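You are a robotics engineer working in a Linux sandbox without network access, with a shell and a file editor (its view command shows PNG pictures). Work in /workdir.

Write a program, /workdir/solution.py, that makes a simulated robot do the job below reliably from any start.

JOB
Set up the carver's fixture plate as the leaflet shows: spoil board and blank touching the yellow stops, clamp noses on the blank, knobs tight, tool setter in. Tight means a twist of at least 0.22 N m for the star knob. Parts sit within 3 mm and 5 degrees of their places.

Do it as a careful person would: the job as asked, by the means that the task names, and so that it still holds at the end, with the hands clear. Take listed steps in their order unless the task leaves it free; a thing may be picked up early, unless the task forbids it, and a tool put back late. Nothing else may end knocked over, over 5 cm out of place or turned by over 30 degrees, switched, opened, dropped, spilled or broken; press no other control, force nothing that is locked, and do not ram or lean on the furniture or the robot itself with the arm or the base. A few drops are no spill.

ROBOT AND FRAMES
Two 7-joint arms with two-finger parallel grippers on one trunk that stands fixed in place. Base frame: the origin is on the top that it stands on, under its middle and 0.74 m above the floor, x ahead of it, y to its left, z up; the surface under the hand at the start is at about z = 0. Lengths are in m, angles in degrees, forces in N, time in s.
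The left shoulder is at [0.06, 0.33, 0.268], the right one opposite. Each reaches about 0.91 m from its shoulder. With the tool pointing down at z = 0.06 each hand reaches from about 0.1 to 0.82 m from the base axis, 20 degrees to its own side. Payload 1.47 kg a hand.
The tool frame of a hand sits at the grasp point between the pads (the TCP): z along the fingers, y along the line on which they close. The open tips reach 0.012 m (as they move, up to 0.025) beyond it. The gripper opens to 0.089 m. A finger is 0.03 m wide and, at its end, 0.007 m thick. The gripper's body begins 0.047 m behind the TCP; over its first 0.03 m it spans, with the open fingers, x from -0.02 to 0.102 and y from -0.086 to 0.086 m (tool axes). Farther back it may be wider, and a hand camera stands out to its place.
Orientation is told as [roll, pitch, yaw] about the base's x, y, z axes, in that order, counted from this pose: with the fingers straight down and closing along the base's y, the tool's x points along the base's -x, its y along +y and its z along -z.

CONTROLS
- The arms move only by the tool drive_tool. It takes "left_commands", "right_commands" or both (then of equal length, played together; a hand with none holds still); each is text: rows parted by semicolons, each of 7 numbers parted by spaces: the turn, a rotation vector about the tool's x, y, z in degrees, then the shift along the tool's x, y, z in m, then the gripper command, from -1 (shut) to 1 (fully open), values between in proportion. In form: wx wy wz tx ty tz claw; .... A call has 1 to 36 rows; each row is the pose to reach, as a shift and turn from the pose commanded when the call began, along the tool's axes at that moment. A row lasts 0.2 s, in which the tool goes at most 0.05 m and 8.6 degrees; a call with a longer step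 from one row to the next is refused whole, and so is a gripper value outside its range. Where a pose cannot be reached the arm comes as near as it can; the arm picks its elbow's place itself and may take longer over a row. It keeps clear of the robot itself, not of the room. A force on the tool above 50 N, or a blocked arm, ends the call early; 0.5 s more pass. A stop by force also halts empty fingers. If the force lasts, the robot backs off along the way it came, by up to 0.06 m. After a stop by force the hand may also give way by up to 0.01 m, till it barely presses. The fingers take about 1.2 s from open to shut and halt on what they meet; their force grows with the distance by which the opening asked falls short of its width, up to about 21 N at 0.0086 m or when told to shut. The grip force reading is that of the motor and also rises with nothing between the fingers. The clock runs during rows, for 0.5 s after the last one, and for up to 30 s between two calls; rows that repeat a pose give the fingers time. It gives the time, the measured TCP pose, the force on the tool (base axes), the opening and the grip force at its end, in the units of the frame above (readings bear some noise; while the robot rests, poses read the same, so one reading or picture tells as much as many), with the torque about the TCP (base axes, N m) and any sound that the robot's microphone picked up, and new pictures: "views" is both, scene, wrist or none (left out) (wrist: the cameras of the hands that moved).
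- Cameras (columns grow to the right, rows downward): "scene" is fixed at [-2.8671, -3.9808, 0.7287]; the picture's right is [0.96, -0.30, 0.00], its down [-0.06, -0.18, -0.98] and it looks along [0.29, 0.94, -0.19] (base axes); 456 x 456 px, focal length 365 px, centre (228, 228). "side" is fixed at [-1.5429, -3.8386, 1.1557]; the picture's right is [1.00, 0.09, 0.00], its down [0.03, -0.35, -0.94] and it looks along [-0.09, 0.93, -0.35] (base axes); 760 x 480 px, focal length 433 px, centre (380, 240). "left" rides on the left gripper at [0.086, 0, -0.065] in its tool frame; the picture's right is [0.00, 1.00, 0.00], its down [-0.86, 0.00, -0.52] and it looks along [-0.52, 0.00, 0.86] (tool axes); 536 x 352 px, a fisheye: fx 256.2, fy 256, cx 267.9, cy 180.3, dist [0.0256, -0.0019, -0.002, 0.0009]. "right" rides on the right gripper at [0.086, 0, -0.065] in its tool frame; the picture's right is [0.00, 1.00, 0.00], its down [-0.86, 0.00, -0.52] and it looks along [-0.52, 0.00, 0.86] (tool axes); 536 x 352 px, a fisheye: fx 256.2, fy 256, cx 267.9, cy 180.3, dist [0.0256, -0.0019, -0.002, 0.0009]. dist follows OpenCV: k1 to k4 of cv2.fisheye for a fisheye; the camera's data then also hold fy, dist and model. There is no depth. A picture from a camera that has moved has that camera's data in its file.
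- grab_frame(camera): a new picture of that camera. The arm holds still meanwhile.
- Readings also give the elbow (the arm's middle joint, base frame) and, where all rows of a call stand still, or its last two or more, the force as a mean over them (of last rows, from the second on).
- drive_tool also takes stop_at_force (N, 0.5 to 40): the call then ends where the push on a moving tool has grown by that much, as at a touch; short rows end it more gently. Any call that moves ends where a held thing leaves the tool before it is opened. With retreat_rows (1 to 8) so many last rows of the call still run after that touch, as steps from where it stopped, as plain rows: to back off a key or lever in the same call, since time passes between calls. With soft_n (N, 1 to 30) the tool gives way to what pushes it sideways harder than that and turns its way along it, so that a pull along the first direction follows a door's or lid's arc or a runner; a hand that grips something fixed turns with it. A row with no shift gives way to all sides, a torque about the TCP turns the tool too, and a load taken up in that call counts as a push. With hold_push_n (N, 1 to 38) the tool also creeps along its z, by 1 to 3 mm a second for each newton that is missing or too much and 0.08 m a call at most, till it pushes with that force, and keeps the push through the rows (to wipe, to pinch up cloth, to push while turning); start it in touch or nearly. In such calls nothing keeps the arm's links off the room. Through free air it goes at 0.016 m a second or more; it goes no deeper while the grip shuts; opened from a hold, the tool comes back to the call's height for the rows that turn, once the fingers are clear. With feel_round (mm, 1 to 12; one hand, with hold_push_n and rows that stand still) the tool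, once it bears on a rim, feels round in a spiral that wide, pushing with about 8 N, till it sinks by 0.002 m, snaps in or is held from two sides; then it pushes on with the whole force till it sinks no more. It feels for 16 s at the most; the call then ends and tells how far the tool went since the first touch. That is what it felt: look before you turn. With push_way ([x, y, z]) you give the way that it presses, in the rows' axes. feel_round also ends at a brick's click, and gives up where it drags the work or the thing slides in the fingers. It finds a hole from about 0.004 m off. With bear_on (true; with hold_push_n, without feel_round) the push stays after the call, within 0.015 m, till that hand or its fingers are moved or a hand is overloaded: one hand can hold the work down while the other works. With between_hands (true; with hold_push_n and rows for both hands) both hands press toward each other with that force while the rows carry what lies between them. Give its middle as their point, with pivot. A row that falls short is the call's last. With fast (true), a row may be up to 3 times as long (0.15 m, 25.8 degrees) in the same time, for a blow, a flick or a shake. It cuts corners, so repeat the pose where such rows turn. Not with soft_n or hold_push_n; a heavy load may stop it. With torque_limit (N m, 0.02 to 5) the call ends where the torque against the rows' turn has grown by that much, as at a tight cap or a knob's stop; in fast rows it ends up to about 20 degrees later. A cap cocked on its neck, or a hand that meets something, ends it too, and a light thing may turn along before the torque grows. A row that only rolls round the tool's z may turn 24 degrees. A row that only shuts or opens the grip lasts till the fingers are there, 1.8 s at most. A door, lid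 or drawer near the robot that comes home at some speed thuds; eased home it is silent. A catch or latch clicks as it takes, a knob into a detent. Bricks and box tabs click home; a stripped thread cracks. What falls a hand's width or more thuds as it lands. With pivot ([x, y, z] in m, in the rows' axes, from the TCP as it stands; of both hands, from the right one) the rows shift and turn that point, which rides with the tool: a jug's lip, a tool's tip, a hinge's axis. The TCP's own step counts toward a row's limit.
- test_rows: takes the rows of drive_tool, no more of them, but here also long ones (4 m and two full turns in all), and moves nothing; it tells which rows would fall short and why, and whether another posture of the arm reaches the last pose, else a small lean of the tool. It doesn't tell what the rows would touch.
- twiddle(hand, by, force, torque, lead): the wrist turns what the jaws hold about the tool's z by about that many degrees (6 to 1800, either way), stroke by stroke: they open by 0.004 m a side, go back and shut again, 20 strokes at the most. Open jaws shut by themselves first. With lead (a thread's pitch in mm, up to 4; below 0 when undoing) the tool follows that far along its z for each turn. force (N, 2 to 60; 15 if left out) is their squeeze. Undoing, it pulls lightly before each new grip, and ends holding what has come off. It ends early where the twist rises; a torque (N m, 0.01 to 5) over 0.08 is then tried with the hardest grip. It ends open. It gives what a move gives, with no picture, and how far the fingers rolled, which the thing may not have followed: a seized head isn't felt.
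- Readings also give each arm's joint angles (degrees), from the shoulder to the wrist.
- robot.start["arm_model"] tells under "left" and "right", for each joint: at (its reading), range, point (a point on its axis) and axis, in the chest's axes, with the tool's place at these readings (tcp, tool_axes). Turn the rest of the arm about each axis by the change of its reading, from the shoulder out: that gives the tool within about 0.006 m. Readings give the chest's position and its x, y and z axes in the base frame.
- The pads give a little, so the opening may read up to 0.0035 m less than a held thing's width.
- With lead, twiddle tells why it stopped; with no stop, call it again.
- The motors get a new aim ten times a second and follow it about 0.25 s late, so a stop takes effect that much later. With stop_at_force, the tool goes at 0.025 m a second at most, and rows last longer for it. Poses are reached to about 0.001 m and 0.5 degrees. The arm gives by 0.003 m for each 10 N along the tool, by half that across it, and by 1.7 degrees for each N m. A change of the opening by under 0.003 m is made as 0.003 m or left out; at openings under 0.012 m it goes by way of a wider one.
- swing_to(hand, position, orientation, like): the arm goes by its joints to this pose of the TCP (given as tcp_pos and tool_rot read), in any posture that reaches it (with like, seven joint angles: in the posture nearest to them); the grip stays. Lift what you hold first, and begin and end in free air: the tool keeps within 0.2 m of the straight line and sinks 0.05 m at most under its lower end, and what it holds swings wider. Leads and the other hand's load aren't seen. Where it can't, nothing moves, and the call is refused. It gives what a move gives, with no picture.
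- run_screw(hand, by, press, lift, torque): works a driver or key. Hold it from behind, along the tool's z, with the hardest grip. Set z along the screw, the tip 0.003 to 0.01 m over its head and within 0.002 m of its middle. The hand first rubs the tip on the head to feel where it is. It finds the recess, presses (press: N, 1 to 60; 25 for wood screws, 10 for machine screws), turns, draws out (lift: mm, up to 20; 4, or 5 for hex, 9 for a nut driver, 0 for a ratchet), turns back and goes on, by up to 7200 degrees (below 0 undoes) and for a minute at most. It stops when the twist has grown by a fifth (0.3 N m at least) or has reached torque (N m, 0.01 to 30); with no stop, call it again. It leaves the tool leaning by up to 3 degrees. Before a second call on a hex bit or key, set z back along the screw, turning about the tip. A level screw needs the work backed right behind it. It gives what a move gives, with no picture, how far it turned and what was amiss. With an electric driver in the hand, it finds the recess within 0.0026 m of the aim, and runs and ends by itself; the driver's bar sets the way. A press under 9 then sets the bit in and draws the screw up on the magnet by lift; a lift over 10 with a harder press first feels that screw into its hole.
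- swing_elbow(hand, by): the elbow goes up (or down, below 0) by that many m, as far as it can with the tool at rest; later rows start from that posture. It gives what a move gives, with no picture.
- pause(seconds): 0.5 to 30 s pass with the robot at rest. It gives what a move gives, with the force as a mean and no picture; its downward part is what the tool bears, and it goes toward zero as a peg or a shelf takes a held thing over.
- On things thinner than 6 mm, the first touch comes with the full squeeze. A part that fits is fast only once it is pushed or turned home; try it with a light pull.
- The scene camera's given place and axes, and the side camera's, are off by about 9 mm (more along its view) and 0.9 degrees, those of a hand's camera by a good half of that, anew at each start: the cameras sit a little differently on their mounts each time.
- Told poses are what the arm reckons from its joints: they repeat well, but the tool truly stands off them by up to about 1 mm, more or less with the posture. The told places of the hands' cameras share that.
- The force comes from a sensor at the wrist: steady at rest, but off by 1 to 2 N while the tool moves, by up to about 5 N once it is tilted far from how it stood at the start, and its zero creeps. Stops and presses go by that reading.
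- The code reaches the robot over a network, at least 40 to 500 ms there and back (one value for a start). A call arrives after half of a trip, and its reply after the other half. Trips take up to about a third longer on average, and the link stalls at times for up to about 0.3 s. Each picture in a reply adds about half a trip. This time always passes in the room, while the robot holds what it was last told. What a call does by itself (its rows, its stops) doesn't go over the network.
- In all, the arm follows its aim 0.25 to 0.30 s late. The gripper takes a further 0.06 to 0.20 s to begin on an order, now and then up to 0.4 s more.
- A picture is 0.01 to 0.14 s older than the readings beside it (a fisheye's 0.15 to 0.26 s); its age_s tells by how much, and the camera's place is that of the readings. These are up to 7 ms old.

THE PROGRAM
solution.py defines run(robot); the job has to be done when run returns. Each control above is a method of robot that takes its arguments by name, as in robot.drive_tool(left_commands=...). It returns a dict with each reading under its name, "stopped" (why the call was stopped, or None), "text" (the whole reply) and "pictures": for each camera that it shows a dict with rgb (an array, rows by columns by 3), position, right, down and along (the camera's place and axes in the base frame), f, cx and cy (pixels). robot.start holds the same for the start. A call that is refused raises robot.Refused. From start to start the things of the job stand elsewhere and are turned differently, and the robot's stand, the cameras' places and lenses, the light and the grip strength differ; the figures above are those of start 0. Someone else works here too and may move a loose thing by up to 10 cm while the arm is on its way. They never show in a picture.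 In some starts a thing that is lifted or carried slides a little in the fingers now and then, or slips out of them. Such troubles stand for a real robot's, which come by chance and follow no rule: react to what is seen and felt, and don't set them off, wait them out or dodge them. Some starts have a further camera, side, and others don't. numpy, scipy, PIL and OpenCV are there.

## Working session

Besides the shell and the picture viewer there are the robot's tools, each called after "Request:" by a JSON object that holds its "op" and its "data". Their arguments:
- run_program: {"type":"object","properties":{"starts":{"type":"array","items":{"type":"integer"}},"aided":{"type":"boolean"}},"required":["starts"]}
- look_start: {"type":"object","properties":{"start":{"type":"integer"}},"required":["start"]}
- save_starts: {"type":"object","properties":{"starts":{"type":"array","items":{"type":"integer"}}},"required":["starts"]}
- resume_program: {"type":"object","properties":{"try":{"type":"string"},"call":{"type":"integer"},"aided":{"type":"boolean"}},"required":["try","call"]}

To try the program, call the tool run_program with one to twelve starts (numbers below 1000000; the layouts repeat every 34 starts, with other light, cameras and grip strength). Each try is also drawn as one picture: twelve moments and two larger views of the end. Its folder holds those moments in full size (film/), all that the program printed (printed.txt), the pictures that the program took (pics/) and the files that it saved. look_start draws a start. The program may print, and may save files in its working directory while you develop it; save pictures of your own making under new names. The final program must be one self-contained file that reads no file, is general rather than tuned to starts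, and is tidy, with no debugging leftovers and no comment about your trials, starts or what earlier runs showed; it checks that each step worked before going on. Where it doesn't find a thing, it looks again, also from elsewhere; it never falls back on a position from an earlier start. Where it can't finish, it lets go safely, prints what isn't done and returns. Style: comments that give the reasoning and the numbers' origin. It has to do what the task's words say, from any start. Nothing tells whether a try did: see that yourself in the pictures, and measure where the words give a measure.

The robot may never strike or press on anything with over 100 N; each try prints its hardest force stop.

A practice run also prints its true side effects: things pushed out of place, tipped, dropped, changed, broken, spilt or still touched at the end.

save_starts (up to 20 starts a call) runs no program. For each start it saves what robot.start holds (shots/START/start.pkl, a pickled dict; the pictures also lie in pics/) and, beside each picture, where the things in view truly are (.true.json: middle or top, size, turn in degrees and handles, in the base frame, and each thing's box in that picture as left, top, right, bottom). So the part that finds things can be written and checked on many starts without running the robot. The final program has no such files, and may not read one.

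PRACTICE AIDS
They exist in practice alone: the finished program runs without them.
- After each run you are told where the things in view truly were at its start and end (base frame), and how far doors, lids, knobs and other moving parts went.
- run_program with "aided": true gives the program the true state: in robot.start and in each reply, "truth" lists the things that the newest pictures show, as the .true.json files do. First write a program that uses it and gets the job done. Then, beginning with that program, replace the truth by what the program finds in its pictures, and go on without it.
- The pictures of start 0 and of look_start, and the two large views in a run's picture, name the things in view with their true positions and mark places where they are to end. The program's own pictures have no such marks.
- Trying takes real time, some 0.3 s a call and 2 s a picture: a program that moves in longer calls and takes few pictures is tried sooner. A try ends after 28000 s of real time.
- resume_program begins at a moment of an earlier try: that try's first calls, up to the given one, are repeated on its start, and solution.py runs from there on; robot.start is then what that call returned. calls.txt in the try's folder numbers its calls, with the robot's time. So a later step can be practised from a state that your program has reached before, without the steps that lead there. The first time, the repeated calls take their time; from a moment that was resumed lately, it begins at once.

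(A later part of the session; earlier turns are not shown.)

```bash
cd /workdir && cat src/d_bench.py
```

```text
# ---------------------------------------------------------------------------- knowing the bench

# Beyond this range a pixel is wider than 1.8 mm, too coarse for a stop's outline.
SIGHT = 0.46
# One pose suits a view clearly better than another if its misfit is lower by this much.
CLEARLY = 0.12
# How far a fitted part may seem off its place (see RESTING), and how far the job lets it be.
SEATED = np.array([0.0002, 0.0002, 0.0001, 0.002, 0.002, 0.003])
MOST_OFF, MOST_TURNED = 0.003, 5
# Once fitted, the two boards have one outline. Pins and setter then stand on rings of their own
# colour, so they are told by their bright top faces, inside the chamfers.
STACKED = {BLANK: BLANK.looking([slab(0.18, 0.056, STACK) - SPOIL.height * Z])}
TOPS = {shape: shape.looking([lathe((radius, shape.height))])
        for shape, radius in ((STOP, 0.0068), (POST, 0.0098), (SETTER, 0.009))}
BALL = lathe(*((np.cos(a), np.sin(a)) for a in np.radians([-75, -45, -15, 15, 45, 75]))) * 1.1


class Bench:
    """What is known of the things on the bench, and the looking that keeps it up to date."""

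    def __init__(self, robot):
        self.room = Room()
        self.arms = left, right = [Arm(robot, side, self.room) for side in ("left", "right")]
        left.other, right.other = right, left
        self.uprights = np.vstack([MAST, left.chain.column, right.chain.column])
        self.screens = [BALL * ball[3] + ball[:3] for ball in MAST]
        self.screens += [body + arm.chain.shoulder * (1, 1, 0) for body in COLUMN_BODIES for arm in self.arms]
        self.arm = left
        self.plate = None
        self.parts = []
        self.overviews = []

    def loose(self, shape):
        return [part for part in self.parts if part.shape is shape and part.place is None and part.held is None]

    def movable(self):
        return [part for shape in SHAPES if shape is not BLOCK for part in self.loose(shape)]

    def lying_on(self, part):
        """The loose parts that rest on a part or hang over it."""
        outline = np.vstack(part.bodies)
        return [other for other in self.movable() if other.middle[2] > part.middle[2] + 0.002
                and beyond(outline, apply(other.T, other.shape.skin)).min() < 0.001]

    def missing(self, shape):
        return shape.count - sum(part.shape is shape for part in self.parts)

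    def set_plate(self, plate):
        self.plate = plate
        for part in self.parts:
            if part.place is not None:
                part.T = plate @ part.place

    def on_plate(self, point):
        return (abs(apply(inv(self.plate), point)[:2]) < PLATE_BODY[:, :2].max(0)).all()

    def relief(self, without=None):
        bodies = [apply(self.plate, body) for body in (PLATE_BODY, *STUD_BODIES)]
        return Relief(bodies + [body for part in self.parts if part is not without for body in part.bodies])

    def send(self, arm, q, opening=None):
        """Bring an arm to a posture; only one arm is ever out over the bench."""
        arm.other.retire()
        self.arm = arm
        if arm.plate is not None:
            self.set_plate(arm.plate)
        if opening is not None and opening < arm.aim:
            arm.set_opening(opening)
        arm.travel(q)
        if opening is not None and opening > arm.aim:
            arm.set_opening(opening)

    def look(self):
        """A picture from where the working hand is, with all that hides the bench marked."""
        view = self.arm.picture()
        view.clear &= ~view.cover(self.screens)
        if self.room.leaflet is not None and self.arm.plate is not None:
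            self.paint(view)
        return view

    def look_at(self, point, distance, unlike=()):
        """Aim a camera at a point, from another side than those of the views in unlike.

        Where none can be aimed, the view is the one from where the hand happens to be.
        """
        tools, costs = [], []
        for yaw, pitch, further in itertools.product(range(0, 360, 30), (0, 20, -20), (0, 0.05, 0.12)):
            tool = tool_pose((0, 0, 0), yaw, pitch)
            camera = tool @ CAMERA_MOUNT
            tool[:3, 3] = point - camera[:3, 3] - (distance + further) * camera[:3, 2]
            ray = point - np.outer(np.linspace(0.05, distance, 8), camera[:3, 2])
            tools.append(tool)
            costs.append(15 * further + 0.5 * (pitch < 0) + 2 * (min(self.room.gap(ray).min(), ball_gap(ray, self.uprights).min()) < 0.02)
                         + sum(3 * ramp(angle(camera[:2, 2], view.T[:2, 2]), 100, 20) for view in unlike))
        options = []
        for arm in self.arms:
            postures, reach = arm.reach(tools, arm.opening, arm.load)
            options += [(cost + 0.6 * (arm is not self.arm), arm, q) for cost, q in zip(reach + costs, postures)]
        for _, arm, q in sorted((option for option in options if np.isfinite(option[0])), key=lambda option: option[0])[:3]:
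            try:
                self.send(arm, q)
                break
            except Trouble as trouble:
                print(f"Looking from elsewhere: {trouble}.")
        return self.look()

    def measure_room(self):
        """Walls stand where the bench's colour ends; the leaflet stands behind the plate."""
        origin = np.array([0.3, 0, 0]) if self.plate is None else self.plate[:3, 3] * (1, 1, 0)
        left = bench_edge(self.overviews, origin, Y, np.linspace(-0.15, 0.3, 40))
        front = bench_edge(self.overviews, origin, X, np.r_[np.linspace(-0.5, -0.3, 20), np.linspace(0.3, 0.5, 20)])
        if left is not None:
            self.room.left = origin[1] + left - 0.005
        if front is not None:
            self.room.front = origin[0] + front - 0.005
        if self.plate is not None:
            self.room.leaflet = find_leaflet(self.overviews, self.plate)

    def get_bearings(self):
        """Find the walls, the plate and the leaflet, and calibrate both hand cameras on the plate."""
        self.overviews = [arm.view() for arm in self.arms]
        self.measure_room()
        self.plate = find_plate(self.overviews)
        for y in (0.1, -0.1, 0.3, -0.3, 0.0):
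            if self.plate is None:
                self.overviews.append(self.look_at(np.array([0.3, y, 0]), 0.45, unlike=self.overviews[-1:]))
                self.plate = find_plate(self.overviews[-1:])
        if self.plate is None:
            raise Trouble("the fixture plate is nowhere to be seen")
        self.measure_room()
        for arm in self.arms[::-1]:
            self.calibrate_camera(arm)
        self.measure_room()
        self.overviews = []

    def calibrate_camera(self, arm):
        """Only the last joint turns between the views, so the arm's own error stays the same."""
        for height in (0.14, 0.17, 0.2):
            tools = [tool_pose(apply(self.plate, [-0.01, 0, height]), yaw) for yaw in range(0, 360, 45)]
            postures, costs = arm.reach(tools, FULL_OPENING)
            views = []
            for roll in np.radians([-135, -45, 45, 135]) if np.isfinite(costs.min()) else ():
                self.send(arm, np.r_[postures[costs.argmin(), :6], roll])
                views.append(self.look())
            mount, plate, error = calibrate(views, self.plate)
            if error < 0.6:
                for view in self.overviews + views:
                    if view.side == arm.side:
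                        view.set_mount(mount)
                arm.mount, arm.plate = mount, plate
                self.set_plate(plate)
                self.overviews += views
                return
        raise Trouble(f"the {arm.side} camera cannot make out the plate's rings")

    def annotate(self, view):
        """Mark the leaflet, what lies off the bench, and the plate with its painted rings."""
        view.clear &= ~view.cover([apply(self.room.leaflet, LEAFLET_BODY)], 2)
        x, y, _ = view.ground(np.dstack(np.indices(view.clear.shape)[::-1]), 0).transpose(2, 0, 1)
        # The plate stands in the middle of the bench's width, and the robot at its near edge.
        view.clear &= (x > -0.07) & (x < self.room.front) & (abs(y - self.plate[1, 3]) < self.room.left - self.plate[1, 3])
        self.paint(view)

    def paint(self, view):
        view.on_bench &= ~view.cover([apply(self.plate, PLATE_BODY)], 3)
        for shape in (STOP, POST, SETTER):
            rings = [apply(self.plate, lathe((radius + 0.001, 0)) + (*xy, 0)) for xy, radius, colour in RINGS if colour is shape]
            view.painted[shape] = view.cover(rings, 2)

    def levels(self, view, uv, shape):
        """The heights of the flat tops on which a part seen at a pixel may rest."""
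        tops = [apply(self.plate, PLATE_BODY)]
        tops += [np.vstack(part.bodies) for part in self.parts if part.place is not None
                 or (part.shape in WOODS and shape not in WOODS and part.held is None)]
        levels = []
        for corners in sorted(tops, key=lambda corners: -corners[:, 2].max()):
            level = corners[:, 2].max()
            outside = beyond(corners, view.ground(uv, level + 0.01))
            if outside < min(shape.radius / 2, 0.02):
                levels.append(level)
            if outside < -0.008:
                return levels
        return levels + [0]

    def sightings(self, view, colour, settled):
        """The parts of one colour that a view shows, apart from the settled ones."""
        left_over = (view.mask(colour[0]) > 0.5) & view.usable(colour[0])
        left_over &= ~view.cover([body for part in settled for body in part.bodies], 4)
        left_over = cv2.morphologyEx(left_over.astype(np.uint8), cv2.MORPH_OPEN, disc(1)) > 0
        found, patches = [], blobs(left_over, 25)
        while patches and len(found) < 4:
            patch, middle = patches.pop(0)
            distance = norm(view.ground(middle, 0.015) - view.eye)
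            # Seen end on, the slimmest part still fills a sixth of its bounding circle.
            filled = patch.sum() / (np.pi * (view.focal[0] * colour[0].radius / distance) ** 2)
            if distance > SIGHT or not 0.07 < filled < 2.5:
                continue
            # Wood is told by its tint against the bench, unless the hand has just put it there.
            known = [part.shape for part in self.parts if part.shape in colour and part.handled and part not in settled
                     and beyond(np.vstack(part.bodies), view.ground(middle, part.middle[2])) < 0]
            shape = colour[0] if colour is not WOODS else known[0] if known else view.wood_kind(patch)
            guesses = guess_poses(view, shape, patch, self.levels(view, middle, shape))
            part = Part(shape, guesses, [view]) if guesses else None
            # The plate's holes and the shade under the clamps can pass for parts, but only roughly.
            if part and part.shown_in(view) and part.misfit < (0.4 if self.on_plate(part.middle) else 0.7):
                found.append(part)
                patches += blobs(patch & ~view.cover(part.bodies, 4), 25)
        return found

    def digest(self, view, focus=None):
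        """Bring the list of parts up to date with a view; focus is measured afresh in any case."""
        self.annotate(view)
        for colour in COLOURS:
            settled, open_to_change, gone = [], [], []
            for part in (part for part in self.parts if part.shape in colour):
                seen, coloured = view.agreement(part.shape, part.T)
                distance = norm(part.middle - view.eye)
                better = distance < 0.85 * part.range or len(part.views) < 2 or coloured < 0.6
                if part.place is not None or part.held is not None:
                    settled.append(part)
                elif seen > 0.6 and coloured < 0.25 and distance < SIGHT:
                    gone.append(part)
                else:
                    (open_to_change if part is focus or (seen > 0.7 and better) else settled).append(part)
            for new in self.sightings(view, colour, settled):
                # It is a known part if it lies where that one does, or else if that one has vanished.
                same = ([part for part in open_to_change if beyond(np.vstack(part.bodies), new.middle) < 0.012]
                        or [part for part in gone if part.shape is new.shape])
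                if same:
                    old = min(same, key=lambda part: norm(part.middle - new.middle))
                    old.take_in(new)
                    (gone if old in gone else open_to_change).remove(old)
                else:
                    self.parts.append(new)
            self.parts = [part for part in self.parts if part not in gone]
            for shape in colour:
                while self.missing(shape) < 0:
                    self.parts.remove(max(self.loose(shape), key=lambda part: part.misfit + part.range))

    def showing(self, part, T, view):
        """A view with all marked that may hide a part in a pose.

        A body cannot hide the part if a plane has it on one side, and part and camera on the other.
        """
        own = np.vstack([apply(T, part.shape.corners), view.eye])
        if part.place is not None:
            own = own[own[:, 2] > self.plate[2, 3] - 0.001]
        others = [body for other in self.parts if other is not part for body in other.bodies]
        others += [apply(self.plate, body) for body in (PLATE_BODY, *STUD_BODIES)]
        hiding = [body for body in others if not ((body.min(0) > own.max(0) - 0.001) | (body.max(0) < own.min(0) + 0.001)).any()]
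        view = copy.copy(view)
        view.clear = view.clear & ~view.cover(hiding, 2)
        return view

    def measure(self, part, view):
        """A fitted part's place and its pose as one view has them, and the misfit; None if too little shows."""
        place = plate_seen_from(view, self.plate, part.middle) @ inv(self.plate) @ part.T
        shape, view = {**STACKED, **TOPS}.get(part.shape, part.shape), self.showing(part, place, view)
        view.painted = {}
        seen, coloured = view.agreement(shape, place)
        if seen < 0.5 or norm(part.middle - view.eye) > 0.3:
            return None
        if part.shape in TOPS:
            return place, *fit(shape, place, [view], SEATED * (15, 15, 1, 1, 1, 1), searches=(6, 4, 3, 2), colour=ANY)
        T, misfit = fit(shape, place, [view], searches=(10, 6, 3, 3))
        return place, T, misfit if coloured > 0.3 else 1

    def astray(self, part, view):
        """Whether a view shows a fitted part off its place (None if it shows too little), and its pose there."""
        measured = self.measure(part, view)
        if measured is None:
            return None, part.T
        place, T, misfit = measured
        turned = np.degrees(norm(rotation_between(T, place)))
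        dev("   check", part.shape.name, f"misfit {misfit:.2f} off {norm((T - place)[:2, 3]) * 1000:.1f} turned {turned:.1f}")
        return bool(misfit > 0.6 or norm((T - place)[:2, 3]) > MOST_OFF or turned > MOST_TURNED), T

    def against_stops(self, board, stops):
        """The widest gap between a board and a stop, and the most that a stop leans; zeros if no view shows it.

        A stop's top that stands further off its hole than the play allows tells the lean, to about a degree.
        """
        views = []
        for _ in range(4):
            views.append(self.look_at(board.middle, 0.2, unlike=views) if views else self.look())
            measured = [self.measure(part, views[-1]) for part in (board, *stops)]
            if all(result is not None and result[2] < 0.45 for result in measured):
                board.T, gaps, leans = measured[0][1], [], []
                for hole, top, _ in measured[1:]:
                    off = (top - hole)[:2, 3]
                    foot = hole[:2, 3] + unit(off) * min(norm(off), PLAY)
                    gaps.append(beyond(np.vstack(board.bodies), foot) - STOP.corners[:, 0].max())
                    leans.append(np.degrees((norm(off) - PLAY) / (STOP.height - SPIGOT)))
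                dev("   stops", np.array(gaps) * 1000, np.array(leans))
                return max(gaps), max(leans)
        return 0, 0

    def inspect(self, part):
        """Look at a part from close by and from other sides, until its pose is beyond doubt."""
        taken = part.views[-1:]
        for _ in range(3):
            taken.append(self.look_at(part.middle, 0.2, unlike=taken))
            self.digest(taken[-1], part)
            if part not in self.parts or part.certain:
                return

    def survey(self, wanted=SHAPES, first=()):
        """Look over the bench, first from afar and then closer from other sides, until all is found."""
        y = self.plate[1, 3]
        spots = [(0.5, y + 0.33), (0.17, y + 0.33), (0.12, y), (0.52, y), (0.5, y - 0.33), (0.17, y - 0.33)]
        if self.arm.side == "right":
            spots.reverse()
        spots = [*first, *spots]
        taken = [[] for _ in spots]
        for distance in (0.33, 0.26, 0.3):
            for spot, views in zip(spots, taken):
                if not any(self.missing(shape) for shape in wanted):
                    return
                views.append(self.look_at(np.array([*spot[:2], 0]), distance, unlike=views))
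                self.digest(views[-1])
```

```bash
cd /workdir && cat src/e_plans.py src/dev.py x_drop.py
```

```text
# -------------------------------------------------------------------------------- planning grasps

# The tool's tilt about its closing axis. Past these limits the camera (below zero) or the
# gripper's back comes within 15 mm of the bench; they differ by 90, enough to stand a pin up.
TILTS = (-60, -45, -30, -15, 15, 30, 45, 60)
LEAST_TILT, MOST_TILT = -33, 63
PAD = np.array(list(itertools.product(np.linspace(-PAD_HALF_WIDTH, PAD_HALF_WIDTH, 33), [0], np.linspace(-0.036, 0, 37))))
# A part that is stood up stays so after a fall this short; one that is laid down may fall twice as far.
MOST_FALL = 0.011

Grasp = collections.namedtuple("Grasp", "tool held width")
Way = collections.namedtuple("Way", "cost arm tool opening posture")


def workable(tool):
    """Whether the fingers close about level and the hand leans no more than it may."""
    tilt = np.degrees(np.arctan2(tool[2, 0], -tool[2, 2]))
    return abs(tool[2, 1]) < 0.43 and LEAST_TILT < tilt < MOST_TILT


def grasps(shape, T, tilts, cramped=False):
    """The ways to pinch a part in a pose, tilted from whichever of its own axes points down the most.

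    cramped: also far from its middle, and with the pads' leading edge only just past the point held.
    """
    pinches = [pinch for pinch in shape.pinches if cramped or abs(pinch[2][0]) < 0.026]
    if shape.spin < 180 and abs(T[2, 2]) < 0.99:
        T = T @ turn(Z, np.degrees(np.arctan2(T[2, 1], T[2, 0])))
    spins = range(0, 180, shape.spin) if abs(T[2, 2]) > 0.85 else [0]
    for spin, (axis, width, point, depth), sign, tilt in itertools.product(spins, pinches, (1, -1), tilts):
        frame = T @ turn(Z, spin)
        down = min((side * other for other in (X, Y, Z) if other @ axis == 0 for side in (1, -1)),
                   key=lambda direction: frame[2, :3] @ direction)
        across = np.cross(sign * axis, down)
        hand = pose(np.c_[across, sign * axis, down]) @ turn(Y, tilt)
        if not workable(frame @ hand):
            continue
        # The pads' lowest corner stays 1.5 mm above the floor; the point to hold lies midway across them.
        pad = apply(hand, PAD + tip_reach(width) * Z)
        lowest, room = (pad @ down).max(), apply(frame, point)[2] - shape.lowest(T) - 0.0015
        # Along a lying pin, the pads still have 7 mm of its head when they reach no further than the point.
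        pasts = [max(0.006, 0.35 * width)] + [0] * bool(shape in PINS and across[2])
        leads = [(side * across, past) for side in (1, -1) if side * tilt >= 0 for past in pasts]
        for lead, past in leads if cramped else [(0 * across, 0)]:
            leading = pad[pad @ lead > (pad @ lead).max() - 0.0002]
            level = lowest - np.clip(max(depth, lowest - (leading @ down).max()), 0.0005, max(room, 0.0005))
            section = pad[abs(pad @ down - level) < 0.001]
            spot = section.mean(0)
            spot += lead * max(((section - spot) @ lead).max() - past, 0)
            hand[:3, 3] = point - spot - (level - spot @ down) * down
            inside, body = apply(inv(hand), shape.skin)[:, None], hand_boxes(width)[8:]
            if not ((inside > body[:, 0] - 0.005) & (inside < body[:, 1] + 0.005)).all(2).any():
                yield Grasp(frame @ hand, inv(hand), width)


def ways(arms, tools, widths, relief, slacks, load=NO_LOAD):
    """For each tool pose, the ways in which arms can come down on it with the fingers apart.

    The cost rises as the room beside the fingers, or the slack between them and the part, shrinks.
    """
    roomy = collections.defaultdict(dict)
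    for n, (tool, width) in enumerate(zip(tools, widths)):
        options = []
        for slack in slacks if workable(tool) else ():
            opening = round(width + 2 * slack, 4)
            margin = relief.margin(apply(tool, hand_skin(width, opening)))
            if margin:
                options.append((0.0015 / margin + 0.002 / max(slack, 0.001) + 0.012 * angle(tool[:3, 2], -Z), opening))
        if options:
            roomy[min(options)[1]][n] = min(options)[0]
    found = [[] for _ in tools]
    for arm, (opening, costs) in itertools.product(arms, roomy.items()):
        for n, posture, more in zip(costs, *arm.reach([tools[n] for n in costs], opening, load)):
            if np.isfinite(more):
                found[n].append(Way(costs[n] + more, arm, tools[n], opening, posture))
    return found


def plan_delivery(arm, shape, grasp, goals, relief, square=False):
    """The best way to set a grasped part down in one of the goal poses, or None.

    square: the tool's axis has to be the part's, as for turning a knob.
    """
    if square and (angle(grasp.held[:3, 2], -Z) > 4 or norm(grasp.held[:2, 3]) > 0.0025):
        return None
    tools = np.array([goal @ inv(grasp.held) for goal in goals]).reshape(-1, 4, 4)
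    # Where a tilted pad's corner reaches lower than the part, the part is let fall that little way.
    falls = np.maximum(0.0015 - carry(tools, hand_corners(grasp.width)[:64])[..., 2].min(1), 0)
    tools[:, 2, 3] += falls
    found = ways([arm], tools, [grasp.width] * len(tools), relief, [0.004], apply(grasp.held, shape.corners))
    options = [way._replace(cost=way.cost + 100 * fall) for goal, some, fall in zip(goals, found, falls) for way in some
               if fall < MOST_FALL * (2 - abs(goal[2, 2]))]
    return min(options, key=lambda way: way.cost, default=None)


def plan_move(bench, part, goals, twist, square=False, anyhow=False):
    """The cheapest (way to pick, grasp) from which the part can go to one of the goals, or None.

    A plumb hand is preferred to a tilted one; anyhow: failing both, a cramped grasp will do.
    twist: the most by which the upper arm may be twisted.
    """
    relief = bench.relief(without=part)
    deliveries = {}
    for tilts, cramped in [((0,), False), (TILTS, False)] + [((0, *TILTS), True)] * anyhow:
        options = list(grasps(part.shape, part.T, tilts, cramped))
        found = ways(bench.arms, [grasp.tool for grasp in options], [grasp.width for grasp in options],
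                     relief, (0.008, 0.005, 0.003))
        picks = [(way.cost + 0.25 * (way.arm is not bench.arm) + 5 * abs(inv(grasp.held)[0, 3]), way, grasp)
                 for grasp, some in zip(options, found) for way in some if abs(way.posture[2]) < twist]
        best = (np.inf, None)
        for cost, way, grasp in sorted(picks, key=lambda pick: pick[0]):
            if cost + 0.8 > best[0]:
                break
            # Grasps that differ only by the part's symmetry are delivered alike.
            key = (way.arm, *grasp.held[:3, 2 * (part.shape.spin < 180):].round(4).flat)
            if key not in deliveries:
                deliveries[key] = plan_delivery(way.arm, part.shape, grasp, goals, relief, square)
            if deliveries[key] is not None and cost + deliveries[key].cost < best[0]:
                best = (cost + deliveries[key].cost, (way, grasp))
        if best[1]:
            return best[1]
    return None


def attitudes(shape, T):
    """The ways to set a part down that bring it nearer to upright, best first, and then the way it lies."""
    halfway = [ON_END] if shape is CLAMP else [ON_END, inv(ON_END)]
    return [[UPRIGHT]] + [halfway] * bool(T[2, 2] < 0.5) + [[pose(T[:3, :3])]] * bool(T[2, 2] < 0.9)


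def bare(bench, relief, points, level=0):
    """How far points lie from everything that stands higher than a level, and from the bench's borders."""
    low = (relief.height <= 2000 * level).astype(np.uint8)
    things = cv2.distanceTransform(low, cv2.DIST_L2, 5)[relief.cells(points)] / 1000
    return np.min([things, bench.room.gap(points), ball_gap(points, bench.uprights), points[..., 0] - 0.03], 0)


def lay_bys(bench, part, turns):
    """Poses for a part on bare spots of the bench; unless upright, it is so turned that a hand can tip it further."""
    shape, relief = part.shape, bench.relief(without=part)
    spots = np.array(list(itertools.product(np.arange(0.14, 0.62, 0.02), bench.plate[1, 3] + np.arange(-0.5, 0.51, 0.02), [0.03])))
    # The hand needs 0.05 m more room beside tall things than the part does.
    tall = np.minimum(bench.room.gap(spots), ball_gap(spots, bench.uprights))
    room = np.min([bare(bench, relief, spots), tall - 0.05, np.full(len(spots), shape.radius + 0.07)], 0)
    handy = np.max([ramp(abs(norm(spots[:, :2] - arm.chain.shoulder[:2], axis=1) - 0.42), 0.2, 0.1) for arm in bench.arms], 0)
    # Not where it lies now, since something made that place awkward.
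    away = norm(spots[:, :2] - part.middle[:2], axis=1)
    scores = np.where((room > 0.04) & (handy > 0) & (away > 0.05), room + 0.05 * handy - 0.04 * away, 0)
    poses = []
    for _ in range(6):
        spot = spots[scores.argmax()]
        scores[norm(spots - spot, axis=1) < 0.12] = 0
        poses += [shape.resting(turn(Z, yaw) @ turned, spot, 0) for turned in turns for yaw in range(0, 360, 30)]
    poses = list(itertools.compress(poses, bare(bench, relief, carry(np.array(poses), shape.skin)).min(1) > 0.018))
    onward = [(n, grasp) for n, T in enumerate(poses) if T[2, 2] < 0.3
              for grasp in grasps(shape, T, (-30, 60)) if T[2, 2] < -0.3 or workable(inv(grasp.held))]
    found = ways(bench.arms, [grasp.tool for _, grasp in onward], [grasp.width for _, grasp in onward], relief, [0.008])
    return [poses[n] for n in sorted({n for (n, _), some in zip(onward, found) if some})] or poses


def plan_drag(bench, part):
    """For a part with no room for the fingers beside it: (way, move) to drag it into the open by its top."""
    others = bench.relief(without=part)
    body = apply(part.T, part.shape.skin)
    # A standing pin would topple, and the setter has its button on top.
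    if part.shape in (*PINS, SETTER) and part.lean < 45:
        return None
    top = body[body[:, 2] > body[:, 2].max() - 0.001].mean(0)
    tools = [tool_pose(top + tip_reach(0) * Z, yaw) for yaw in range(0, 360, 15)]
    options = sorted(itertools.chain(*ways(bench.arms, tools, [0] * len(tools), others, [0])), key=lambda way: way.cost)
    # A round part on its side is dragged lengthwise if it can be, as it may roll away sideways.
    lengthwise = unit(max(part.T[:3, 2] * (1, 1, 0), part.T[:3, 0] * (0.9, 0.9, 0), key=norm))
    drags = itertools.product((0.03, 0.06, 0.09, 0.12, 0.015), range(0, 360, 45))
    for distance, heading in sorted(drags, key=lambda drag: part.lean > 45 and drag[1] % 180 > 0):
        move = distance * apply(turn(Z, heading), lengthwise)
        path = [shift(share * move) for share in np.linspace(0, 1, 7)]
        # It may graze what it lies beside, but must come no closer to anything.
        gaps = bare(bench, others, carry(np.array(path), body), body[:, 2].min() + 0.002).min(1)
        if gaps[1:].min() < min(gaps[0], 0.005) or gaps[-1] < 0.002:
            continue
        after = list(grasps(part.shape, path[-1] @ part.T, (0, *TILTS)))
        if any(ways(bench.arms, [grasp.tool for grasp in after], [grasp.width for grasp in after], others, [0.008])):
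            for way in options[:6]:
                if all(ways([way.arm], [T @ way.tool for T in path], [0] * len(path), others, [0])):
                    return way, move
    return None


# ======================================================================= DEV ONLY
import pickle, time, traceback, zlib
_real_run = run
LOG = []
OUT = []
import builtins
_print = builtins.print
def print(*a): OUT.append(' '.join(map(str, a)) + '\n')
def _slim(r):
    r = dict(r)
    r['pictures'] = {k: {**v, 'rgb': cv2.imencode('.png', np.asarray(v['rgb']))[1].tobytes()} for k, v in (r.get('pictures') or {}).items() if k in ('left', 'right')}
    return r
class Spy:
    def __init__(s, robot):
        s.r = robot; s.start = robot.start; s.Refused = robot.Refused
        LOG.append(('start', {}, _slim(robot.start)))
    def __getattr__(s, name):
        def f(**kw):
            try: r = getattr(s.r, name)(**kw)
            except s.Refused as e:
                LOG.append((name, kw, str(e))); print(f'[{len(LOG)-1}] REFUSED', name, e); raise
            LOG.append((name, kw, _slim(r)))
            for k in r:
                if 'leant' in k or 'sound' in k or 'heard' in k: print(f'[{len(LOG)-1}] !!!', k, r[k] if 'leant' not in k else '')
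            if name == 'swing_to':
                d = np.abs(np.array(r[kw['hand'] + '_joint angles']) - kw['like']).max()
                if d > 25: print(f'[{len(LOG)-1}] swing off by {d:.1f} deg')
            return r
        return f
def run(robot):
    t0 = time.process_time()
    try: _real_run(Spy(robot))
    except Exception: print(traceback.format_exc()[-1500:])
    pickle.dump(LOG, open('log.pkl', 'wb'))
    print(f'calls {len(LOG)} cpu {time.process_time()-t0:.0f}')
    open('dev.txt', 'w').write(''.join(OUT))
    _print(''.join(l for l in OUT if not l.startswith('[') or '!!!' in l or 'REFUSED' in l)[-1500:])
def dev(*a):
    print(f'[{len(LOG)-1}]', *[np.round(x, 4 if np.abs(x).max() < 0.7 and np.ndim(x) == 0 else 2 if np.abs(x).max() > 0.7 else 3) if isinstance(x, (float, np.ndarray)) else x for x in a])

_survey = Bench.survey
def _snap(b, *a):
    _survey(b, *a)
    if not a:
        pickle.dump(dict(plate=b.plate, room=vars(b.room), arms=[(x.mount, x.plate) for x in b.arms], parts=[(p.shape.name, p.T, p.misfit) for p in b.parts]), open('bench.pkl', 'wb'))
        dev('surveyed; missing', {s.name: b.missing(s) for s in SHAPES if b.missing(s)})
Bench.survey = _snap
def TRUE(part):
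    for _, _, r in LOG[::-1]:
        if isinstance(r, dict) and r.get('truth'):
            c = [t for t in r['truth'] if part.shape.name.split()[-1] in t['name'] and norm(part.middle - t['centre']) < 0.05]
            if c:
                t = min(c, key=lambda t: norm(part.middle - t['centre']))
                return f"TRUE err {np.round((part.middle - t['centre']) * 1000, 1)} lean {part.lean:.0f}/{t.get('tilt')}"
    return ''
DICE = np.random.default_rng()
DROPPED = collections.Counter()
PLAN = {STOP: 1, POST: 1, CLAMP: 3, KNOB: 3, SETTER: 2, SPOIL: 0, BLANK: 0}
_pick = Handler.pick
def pick(self, part, way, grasp):
    _pick(self, part, way, grasp)
    dev('   picked', TRUE(part))
    if DROPPED[part.shape] < PLAN[part.shape] and (part.lean < 20 or part.shape in PINS) and not getattr(self, 'just', 0) and DICE.random() < 0.8:
        DROPPED[part.shape] += 1
        self.just = 1
        arm = self.arm
        T = arm.T
        tilt = shift(0.03 * Z) @ T @ turn(Y, DICE.uniform(-25, 25)) @ turn(X, DICE.uniform(-20, 20))
        arm.move(tilt)
        arm.aim = grasp.width + 0.012
        arm.drive(line(arm.T, T @ turn(Z, 10), 0.01))
        arm.set_opening(0)
        arm.move(T)
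        print('TEST DROP', part.shape.name)
        raise Trouble('test drop')
Handler.pick = pick
_finish = Job.finish
def finish(self, n):
    self.just = 0
    _finish(self, n)
Job.finish = finish
```

```bash
cd /workdir && cat src/f_job.py
```

```text
# ------------------------------------------------------------------------------- handling a part

# A push that counts as a touch: the force reading is off by up to 2 N while the tool moves.
TOUCH = 4.5
# At rest the reading is steady, and this push will do: both boards slide under 1.5 N.
SNUG = 2
# A push that counts as running into something on a way that should be free.
BUMP = 8
# Near a touch each row goes 1 mm: a stop acts 0.25 s late and the arm gives 0.3 mm for each N.
CREEP = 0.001
# How far a part may be off the planned grip, along and about the tool's axes: just gripped, it
# still stands at the height at which it was seen; once lifted it can slide any way along the pads.
GRIPPED = np.array([0.003, 0.0003, 0.0002, 0.005, 0.01, 0.005])
FIRM = np.array([0.0002, 0.0003, 0.0002, 0.005, 0.005, 0.005])
SLIDING = np.array([0.001, 0.0003, 0.004, 0.005, 0.1, 0.005])


class Handler:
    """Picks parts up, carries them and sets them down, with whichever arm the plan names.

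    part is the one being worked on, and lay the pose from which it was picked.
    """

    def __init__(self, bench):
        self.bench = bench
        self.part = self.grasp = self.lay = None

    @property
    def arm(self):
        return self.bench.arm

    @property
    def holding(self):
        return self.part is not None and self.part.held is not None

    def descend(self, tool, above):
        """Come down to a little above a tool pose, ready to stop at anything in the way."""
        arm, target = self.arm, shift(above * Z) @ tool
        over = shift(max(arm.T[2, 3] - target[2, 3], 0) * Z) @ target
        if not arm.can_drive([over, tool, over]):
            raise Trouble("the arm cannot come straight down there")
        if arm.drive(line(arm.T, over, 0.01) + line(over, target, 0.005), stop_at_force=BUMP):
            raise Trouble("the hand met something on its way down")
        if norm((arm.T - target)[:3, 3]) > 0.003:
            raise Trouble("the arm fell short on its way down")

    def lower(self, tool, above, below):
        """Creep down through a tool pose until something is felt; tells how far above it that was."""
        self.arm.move(shift(-below * Z) @ tool, CREEP, shift(above * Z) @ tool, stop_at_force=TOUCH)
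        return self.arm.T[2, 3] - tool[2, 3]

    def hold(self, held):
        self.part.held, self.part.T, self.part.handled = held, self.arm.T @ held, True
        self.grasp = self.grasp._replace(held=held)
        self.arm.load = apply(held, self.part.shape.corners)

    def in_hand(self, view, held, leeway, searches=(6, 4, 3, 3)):
        """The held part's pose in the tool frame as a view has it, and the misfit.

        Any change of colour counts as an edge: the hand's shadow and the glare alter the part's own.
        """
        T, misfit = fit(self.part.shape, view.tool @ held, [view], leeway, view.tool[:3, :3], searches, ANY)
        return inv(view.tool) @ T, misfit

    def pick(self, part, way, grasp):
        arm, self.part, self.grasp, self.lay = self.arm, part, grasp, part.T
        self.descend(way.tool, 0.008)
        arm.move(way.tool, 2 * CREEP, shift(0.008 * Z) @ way.tool, stop_at_force=BUMP)
        if arm.T[2, 3] > way.tool[2, 3] + 0.0025:
            raise Trouble("the fingers met something beside it")
        # The pads centre the part between them; along them it stays where it was.
        expected = shift((inv(arm.T) @ way.tool)[:3, 3] * (1, 0, 1)) @ grasp.held
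        arm.set_opening(0)
        # The pads give by up to 3.5 mm, and a knob is 3 mm wider over two opposite lobes.
        if not -0.0045 < arm.opening - grasp.width < 0.0035:
            raise Trouble("the fingers did not close on it")
        view = self.bench.showing(part, arm.T @ expected, arm.picture())
        # A pose well off the expected one has to suit the edges clearly better.
        fits = [self.in_hand(view, shift(x * X) @ expected, GRIPPED) for x in (0, -0.012, -0.006, 0.006, 0.012)]
        held, misfit = min(fits, key=lambda result: result[1] + CLEARLY * (norm((result[0] - expected)[:3, 3]) > 0.004))
        seen, coloured = view.agreement(part.shape, arm.T @ held)
        dev("grip", part.shape.name, arm.side, "tilt", round(angle(way.tool[:3, 2], -Z)), "open", arm.opening, "at", part.middle, "fit", (held - expected)[:3, 3] * 1000, misfit, seen, coloured, "q", np.degrees(arm.q).round().astype(int).tolist())
        if part.shape is CLAMP:
            dev("   way up", misfit, self.in_hand(view, expected @ ROLLED_OVER, GRIPPED)[1] - misfit, part.T[2, :3], TRUE(part))
        if part.shape is CLAMP and self.in_hand(view, expected @ ROLLED_OVER, GRIPPED)[1] < misfit - CLEARLY / 3:
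            part.T = part.T @ ROLLED_OVER
            raise Trouble("it lies the other way up")
        if seen < 0.2:
            held = expected
        elif coloured < 0.3 or (misfit > 0.7 and seen > 0.6) or norm((held - expected)[:3, 3]) > 0.005:
            raise Trouble("it does not sit in the fingers as planned")
        # The sighting before the grip and the one in it are about equally good.
        self.hold(blend(expected, held, 0.5 * (misfit < 0.5)))
        if arm.move(shift(0.015 * Z) @ arm.T, 0.005, stop_at_force=2 * BUMP):
            self.let_go()
        if not self.holding or arm.rise():
            raise Trouble("it did not come up with the hand")

    def has_slid(self):
        """Take up a new pose in the fingers if it suits the newest picture clearly better."""
        if self.arm.opening < self.grasp.width - 0.006:
            raise Trouble("it has slipped out of the fingers")
        view = self.arm.view()
        as_before = self.in_hand(view, self.part.held, FIRM, (3, 3))[1]
        starts = [shift([x, 0, z]) @ self.part.held for x, z in ((0, 0), (0, 0.003), (0, 0.006), (0, 0.01), (0.003, 0))]
        held, misfit = min((self.in_hand(view, start, SLIDING) for start in starts), key=lambda result: result[1])
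        dev("in hand", (held - self.part.held)[:3, 3] * 1000, np.degrees(rotation_between(self.part.held, held))[1], as_before, misfit, "SLID" * int(misfit < as_before - 0.12))
        if misfit > as_before - CLEARLY:
            return False
        self.hold(held)
        return True

    def carry(self, goals, square=False):
        """Bring the held part over the handiest goal; returns that goal and the view from there."""
        for _ in range(3):
            way = plan_delivery(self.arm, self.part.shape, self.grasp, goals, self.bench.relief(without=self.part), square)
            if way is None:
                raise Trouble("there is no room to set it down as it is held")
            goal = way.tool @ self.part.held
            self.bench.send(self.arm, way.posture)
            view = self.bench.look()
            if not self.has_slid():
                return goal, view
        raise Trouble("it keeps sliding in the fingers")

    def let_go(self, slack=0.004):
        part = self.part
        part.T = self.arm.T @ part.held
        self.arm.set_opening(self.grasp.width + 2 * slack)
        part.held, self.arm.load, part.views = None, NO_LOAD, []

    def leave(self):
        if self.arm.rise():
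            raise Trouble("the hand caught on something as it rose")

    def lay_by(self):
        """Set the held part down on a bare spot, as nearly upright as the grip allows.

        If it has turned in the fingers, it may have to come down askew or just as it hangs.
        """
        arm, part, bench = self.arm, self.part, self.bench
        self.leave()
        askew = [[turn(inv(part.held)[:3, 1], a) for a in (lean, -lean)] for lean in (5, 15, 30)]
        upright, *others = attitudes(part.shape, self.lay)
        for turns in (upright, askew[0], *others, *askew[1:], [TOOL_DOWN @ part.held]):
            goals = lay_bys(bench, part, turns)
            if plan_delivery(arm, part.shape, self.grasp, goals, bench.relief(without=part)):
                break
        tool = self.carry(goals)[0] @ inv(part.held)
        self.descend(tool, 0.006)
        height = self.lower(tool, 0.006, 0.006)
        dev("lay by", height * 1000, part.middle)
        self.let_go(0.006)
        self.leave()
        bench.digest(bench.look(), part)

    def drag(self, part, way, move):
        """Press on a part's top with the shut fingertips and slide it along."""
        arm = way.arm
        self.bench.send(arm, way.posture, 0)
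        self.descend(way.tool, 0.004)
        if self.lower(way.tool, 0.004, 0.004) > -0.0035:
            start = arm.T
            arm.drive(line(start, shift(move) @ start, 0.004), hold_push_n=TOUCH)
            part.T, part.views = shift(move) @ part.T, []
        self.leave()

    def recover(self):
        """After a mishap: put down what is still held, get clear, and look at what lies below."""
        arm, part = self.arm, self.part
        if self.holding and arm.opening > self.grasp.width - 0.006:
            return self.lay_by()
        if self.holding:
            self.bench.parts.remove(part)
            part.held, arm.load = None, NO_LOAD
        if arm.opening > arm.aim + 0.003:
            arm.set_opening(arm.opening + 0.008)
        self.leave()
        arm.set_opening(max(arm.aim, 0.04))
        self.bench.digest(self.bench.look(), part)


# --------------------------------------------------------------------------------------- the job

Step = collections.namedtuple("Step", "shape place")
# The leaflet's steps in their order, each part with its pose in the plate's frame.
STEPS = ([Step(STOP, shift([*xy, -SPIGOT])) for xy in STOP_HOLES]
         + [Step(SPOIL, turn(Z, 90)), Step(BLANK, shift(SPOIL.height * Z) @ turn(Z, 90))]
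         + [Step(POST, shift([*xy, -SPIGOT])) for xy in POST_HOLES]
         + [Step(CLAMP, shift([*xy, STACK]) @ turn(Z, 180 * (xy[0] > 0)) @ shift(-CLAMP_HOLE)) for xy in STUDS]
         + [Step(KNOB, shift([*xy, STACK + CLAMP.height])) for xy in STUDS]
         + [Step(SETTER, shift([*POCKET, -POCKET_DEPTH]))])
# How far above its place a part first meets the rim of its hole or the tip of its stud.
ENTRY = {STOP: SPIGOT, POST: SPIGOT, SETTER: POCKET_DEPTH, CLAMP: STUD_HEIGHT - STACK,
         KNOB: STUD_HEIGHT - STACK - CLAMP.height}
# Offsets to try where a part does not go in: rings no further apart than the fits are loose.
SEARCH = [r * turn(Z, a)[:3, 0] for r, spacing in ((0, 360), (0.0012, 60), (0.0024, 36)) for a in range(0, 360, spacing)]
# The studs' pitch in mm, and a twist with a good margin over the 0.22 N m that counts as tight.
PITCH, TIGHT = 1.25, 0.3


class Job(Handler):
    def __init__(self, robot):
        super().__init__(Bench(robot))
        self.fitted = [None] * len(STEPS)

    def open_steps(self):
        return [n for n, part in enumerate(self.fitted) if part is None or part.place is None]

    def work(self):
        """Do the first open step until none is left; a step opens again if its part is disturbed."""
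        self.bench.get_bearings()
        self.bench.survey()
        tries, upset = collections.Counter(), False
        while self.open_steps():
            n = self.open_steps()[0]
            tries[n] += 1
            if tries[n] > 14:
                raise Trouble(f"the {STEPS[n].shape.name} could not be put in its place")
            try:
                if upset:
                    self.recover()
                    upset = False
                self.attempt(n, tries[n] % 3 == 0)
                for arm in self.bench.arms if n not in self.open_steps() else ():
                    arm.shunned.clear()
            except Trouble as trouble:
                print(f"{STEPS[n].shape.name}: {trouble}.")
                # Whatever the cause, another posture is worth trying next.
                self.arm.shunned.append(self.arm.tried)
                upset = True

    def attempt(self, n, afresh):
        """A board that lies nearly in its place is only pushed home, unless that has failed twice."""
        step = STEPS[n]
        for part in self.bench.loose(step.shape) if step.shape in BOARDS and not afresh else ():
            off = cdist(apply(part.T, step.shape.corners), apply(self.bench.plate @ step.place, step.shape.corners))
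            if off.min(1).max() < 0.012:
                self.part = part
                return self.finish(n)
        return self.seat(n) if self.fetch(step) else self.lay_by()

    def goals(self, step):
        spin = ROUND if step.shape is KNOB else step.shape.spin
        # A board is set down 3 mm short of the stops and then pushed up to them.
        place = shift(-0.003 * (X + Y) * (step.shape in BOARDS)) @ step.place
        return [self.bench.plate @ place @ turn(Z, a) for a in range(0, 360, spin)]

    def choose(self, step):
        """The next move as (part, way, grasp, whether it ends in the step's place).

        A part that cannot go there in one move is first stood on a bare spot; one that cannot
        be picked at all has its neighbours cleared away.
        """
        bench = self.bench
        footprint = apply(bench.plate @ step.place, step.shape.corners)
        parts = sorted(bench.loose(step.shape), key=lambda part: (not bench.on_plate(part.middle), part is not self.part,
                                                                  part.lean > 30, part.misfit > 0.4))
        if not parts:
            raise Trouble("none is to be seen")
        intruders = [part for part in bench.movable() if beyond(footprint, apply(part.T, part.shape.skin)).min() < 0.004]
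        gaps = {part: beyond(np.vstack(part.bodies), apply(parts[0].T, step.shape.skin)).min()
                for part in bench.movable() if part not in parts}
        neighbours = sorted((part for part in gaps if gaps[part] < 0.06), key=gaps.get)
        for twist, in_the_way in ((PLAIN_TWIST, []), (np.inf, neighbours)):
            for part in parts:
                if not bench.lying_on(part) and not set(intruders) - {part}:
                    plan = plan_move(bench, part, self.goals(step), twist, step.shape is KNOB, step.shape in BOARDS)
                    if plan:
                        return part, *plan, True
            for part in [*intruders, *bench.lying_on(parts[0]), *parts, *in_the_way]:
                for turns in attitudes(part.shape, part.T):
                    plan = not bench.lying_on(part) and plan_move(bench, part, lay_bys(bench, part, turns), twist, anyhow=True)
                    if plan:
                        return part, *plan, False
        self.part = parts[0]
        plan = self.part.certain and plan_drag(bench, self.part)
        if plan:
            dev("drag", self.part.middle, plan[1])
            self.drag(self.part, *plan)
        bench.inspect(self.part)
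        raise Trouble("it had to be dragged into the open" if plan else "no hand can get at it")

    def fetch(self, step):
        """Pick up the part that has to move next; tells whether it can go straight to its place."""
        bench = self.bench
        if not bench.loose(step.shape):
            bench.survey([step.shape], [] if self.part is None else [self.part.middle])
        looked_at, inspected = None, []
        for _ in range(8):
            self.part, way, grasp, direct = self.choose(step)
            # Someone may move things while the arm is on its way, so the last look is from close by.
            ready = looked_at is self.part and way.arm is self.arm and norm((way.tool - self.arm.T)[:2, 3]) < 0.03
            bench.send(way.arm, way.posture, way.opening)
            if ready:
                self.pick(self.part, way, grasp)
                return direct
            bench.digest(bench.look(), self.part)
            if self.part in bench.parts and not self.part.certain and self.part not in inspected:
                bench.inspect(self.part)
                inspected.append(self.part)
            if self.part not in bench.parts:
                raise Trouble("it is no longer where it was")
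            looked_at = self.part
        raise Trouble("it does not stay in one place")

    def seat(self, n):
        bench, part, step = self.bench, self.part, STEPS[n]
        goal, view = self.carry(self.goals(step), part.shape is KNOB)
        plate = plate_seen_from(view, bench.plate, goal[:3, 3])
        dev("plate", (plate - bench.plate)[:3, 3] * 1000)
        tool = plate @ inv(bench.plate) @ goal @ inv(part.held)
        if part.shape in BOARDS:
            self.lay_board(tool)
        elif part.shape is KNOB:
            self.screw_down(tool)
        else:
            self.insert(tool, ENTRY[part.shape])
        self.leave()
        self.finish(n)

    def finish(self, n):
        part, place = self.part, STEPS[n].place
        if part.shape in BOARDS:
            self.push_home(part, place)
        self.fitted[n], part.place, part.T = part, place, self.bench.plate @ place
        self.check(part)

    def insert(self, tool, entry):
        """Feel a pin or the setter into its hole, or a clamp over its stud."""
        self.descend(tool, entry + 0.004)
        for offset in SEARCH:
            aim = shift(offset) @ tool
            height = self.lower(aim, entry + 0.002, 0.003)
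            dev("insert", offset * 1000, (self.arm.T - tool)[:3, 3] * 1000, self.arm.force)
            if height < entry / 2:
                return self.let_go()
            self.arm.move(shift((entry + 0.003) * Z) @ aim)
        raise Trouble("it does not go in")

    def lay_board(self, tool):
        self.descend(tool, 0.005)
        height = self.lower(tool, 0.005, 0.004)
        dev("board", (self.arm.T - tool)[:3, 3] * 1000)
        if height > 0.003:
            raise Trouble("it does not come down flat")
        self.let_go()

    def push_home(self, board, place):
        """Push lengthwise, then across with the fingers apart to square the board, until a look shows it home.

        Only the very last push is firm: a board that slides along a stop under load may jump off it.
        """
        for allowed in (PLAY, 1.5 * PLAY, 2 * PLAY):
            self.push_boards(Y, 0)
            self.push_boards(X, 0.03, firmly=board.shape is BLANK)
            board.T = self.bench.plate @ place
            gap, lean = self.bench.against_stops(board, self.fitted[:len(STOP_HOLES)])
            dev("against", gap * 1000, lean)
            if lean > 3.5:
                raise Trouble("it leans a stop over")
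            if gap < allowed:
                return
        raise Trouble("it does not stay against the stops")

    def push_boards(self, direction, opening, firmly=False):
        """Push the boards up to the stops with the fingers' edges; firmly: until the stops push back.

        The stops sit loose in their holes, and a blank that stands 1 mm proud of the spoil board
        leans them over by 6 degrees. So the edges span both boards, with the tips a little ahead.
        """
        bench = self.bench
        home = apply(STEPS[3].place, SPOIL.corners) @ direction
        now = [apply(inv(bench.plate) @ part.T, part.shape.corners) @ direction for part in bench.parts
               if part.shape in BOARDS and bench.on_plate(part.middle)]
        gap = home.min() - np.min([home, *now]) + 0.006
        edge = bench.plate @ shift((home.min() + PLAY / 2 - gap) * direction + 0.006 * Z) @ turn(np.cross(direction, Z), 3)
        spot = tip_reach(opening) * Z - FINGER_WIDTH / 2 * direction
        tools = [edge @ tool_pose(spot, angle(X, direction) + flip) for flip in (0, 180)]
        options = itertools.chain(*ways(bench.arms, tools, [opening] * 2, bench.relief(), [0]))
        way = min(options, key=lambda way: way.cost + (way.arm is not self.arm), default=None)
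        if way is None:
            raise Trouble("there is no room to push it up to the stops")
        arm, along = way.arm, bench.plate[:3, :3] @ direction
        bench.send(arm, way.posture, way.opening)
        self.descend(way.tool, 0)
        idle = arm.feel(0 * along)

        def short():
            return gap + (way.tool - arm.T)[:3, 3] @ along

        arm.move(shift(short() * along) @ arm.T, CREEP, stop_at_force=TOUCH)
        # A stop by force comes late, at some 10 N, so the rest is felt in small steps.
        met = False
        for _ in range(15):
            if not met and (firmly or short() > PLAY / 2):
                met = (idle - arm.feel(0.3 * CREEP * along)) @ along > SNUG
        home = short() < 2 * PLAY and (met or not firmly)
        dev("push", direction, short() * 1000, gap * 1000, met)
        arm.move(shift(-0.006 * along) @ arm.T)
        self.leave()
        if not home:
            raise Trouble("it does not meet the stops")

    def screw_down(self, tool):
        arm, entry = self.arm, ENTRY[KNOB]
        self.descend(tool, entry + 0.004)
        height = self.lower(tool, entry + 0.004, 0.003 - entry)
        dev("knob on stud", (arm.T - tool)[:3, 3] * 1000, arm.force)
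        if abs(height - entry) > 0.0025:
            raise Trouble("it does not meet the stud's tip")
        rolled, travel = 0, 360e3 * entry / PITCH
        while rolled < 1.5 * travel:
            stopped = arm.call("twiddle", hand=arm.side, by=900, lead=PITCH, torque=TIGHT)
            rolled += arm.reply["fingers rolled"]
            dev("twiddle", (arm.T - tool)[:3, 3] * 1000, rolled, stopped, np.degrees(arm.q).round().astype(int).tolist())
            if stopped:
                break
        self.let_go()
        if "torque asked" not in (stopped or ""):
            raise Trouble("it does not get tight")
        if rolled < 0.85 * travel:
            raise Trouble("it got tight before it was down on the clamp")

    def check(self, newest):
        """Look over the fitted parts; one that two views show astray counts as loose again."""
        bench = self.bench
        if self.arm.aim < 0.04:
            self.arm.set_opening(0.04)
        views = [bench.look()]
        # A knob that has got tight on its stud can be nowhere else.
        for part in [part for part in self.fitted if part is not None and part.place is not None and part.shape is not KNOB]:
            verdict, T = bench.astray(part, views[-1])
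            verdicts = [verdict]
            while len(verdicts) < 4 and False not in verdicts and verdicts.count(True) < 2 and (part is newest or True in verdicts):
                views.append(bench.look_at(part.middle, 0.2, unlike=views[-2:]))
                verdict, T = bench.astray(part, views[-1])
                verdicts.append(verdict)
            if verdicts.count(True) >= 2:
                print(f"The {part.shape.name} is not in its place.")
                part.place, part.T = None, T
        bench.digest(views[-1])

    def stand_down(self):
        """Put down what is still held, take both hands clear, and tell what is left undone."""
        for action in [self.recover] * 2 * bool(self.open_steps()) + [arm.retire for arm in self.bench.arms]:
            try:
                action()
            except Trouble as trouble:
                print(f"While standing down: {trouble}.")
        undone = [STEPS[n].shape.name for n in self.open_steps()]
        print("Not done: " + ", ".join(undone) + "." if undone else "The fixture is set up.")


def run(robot):
    job = Job(robot)
    try:
        job.work()
    except Trouble as trouble:
        print(f"Giving up: {trouble}.")
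    job.stand_down()
```

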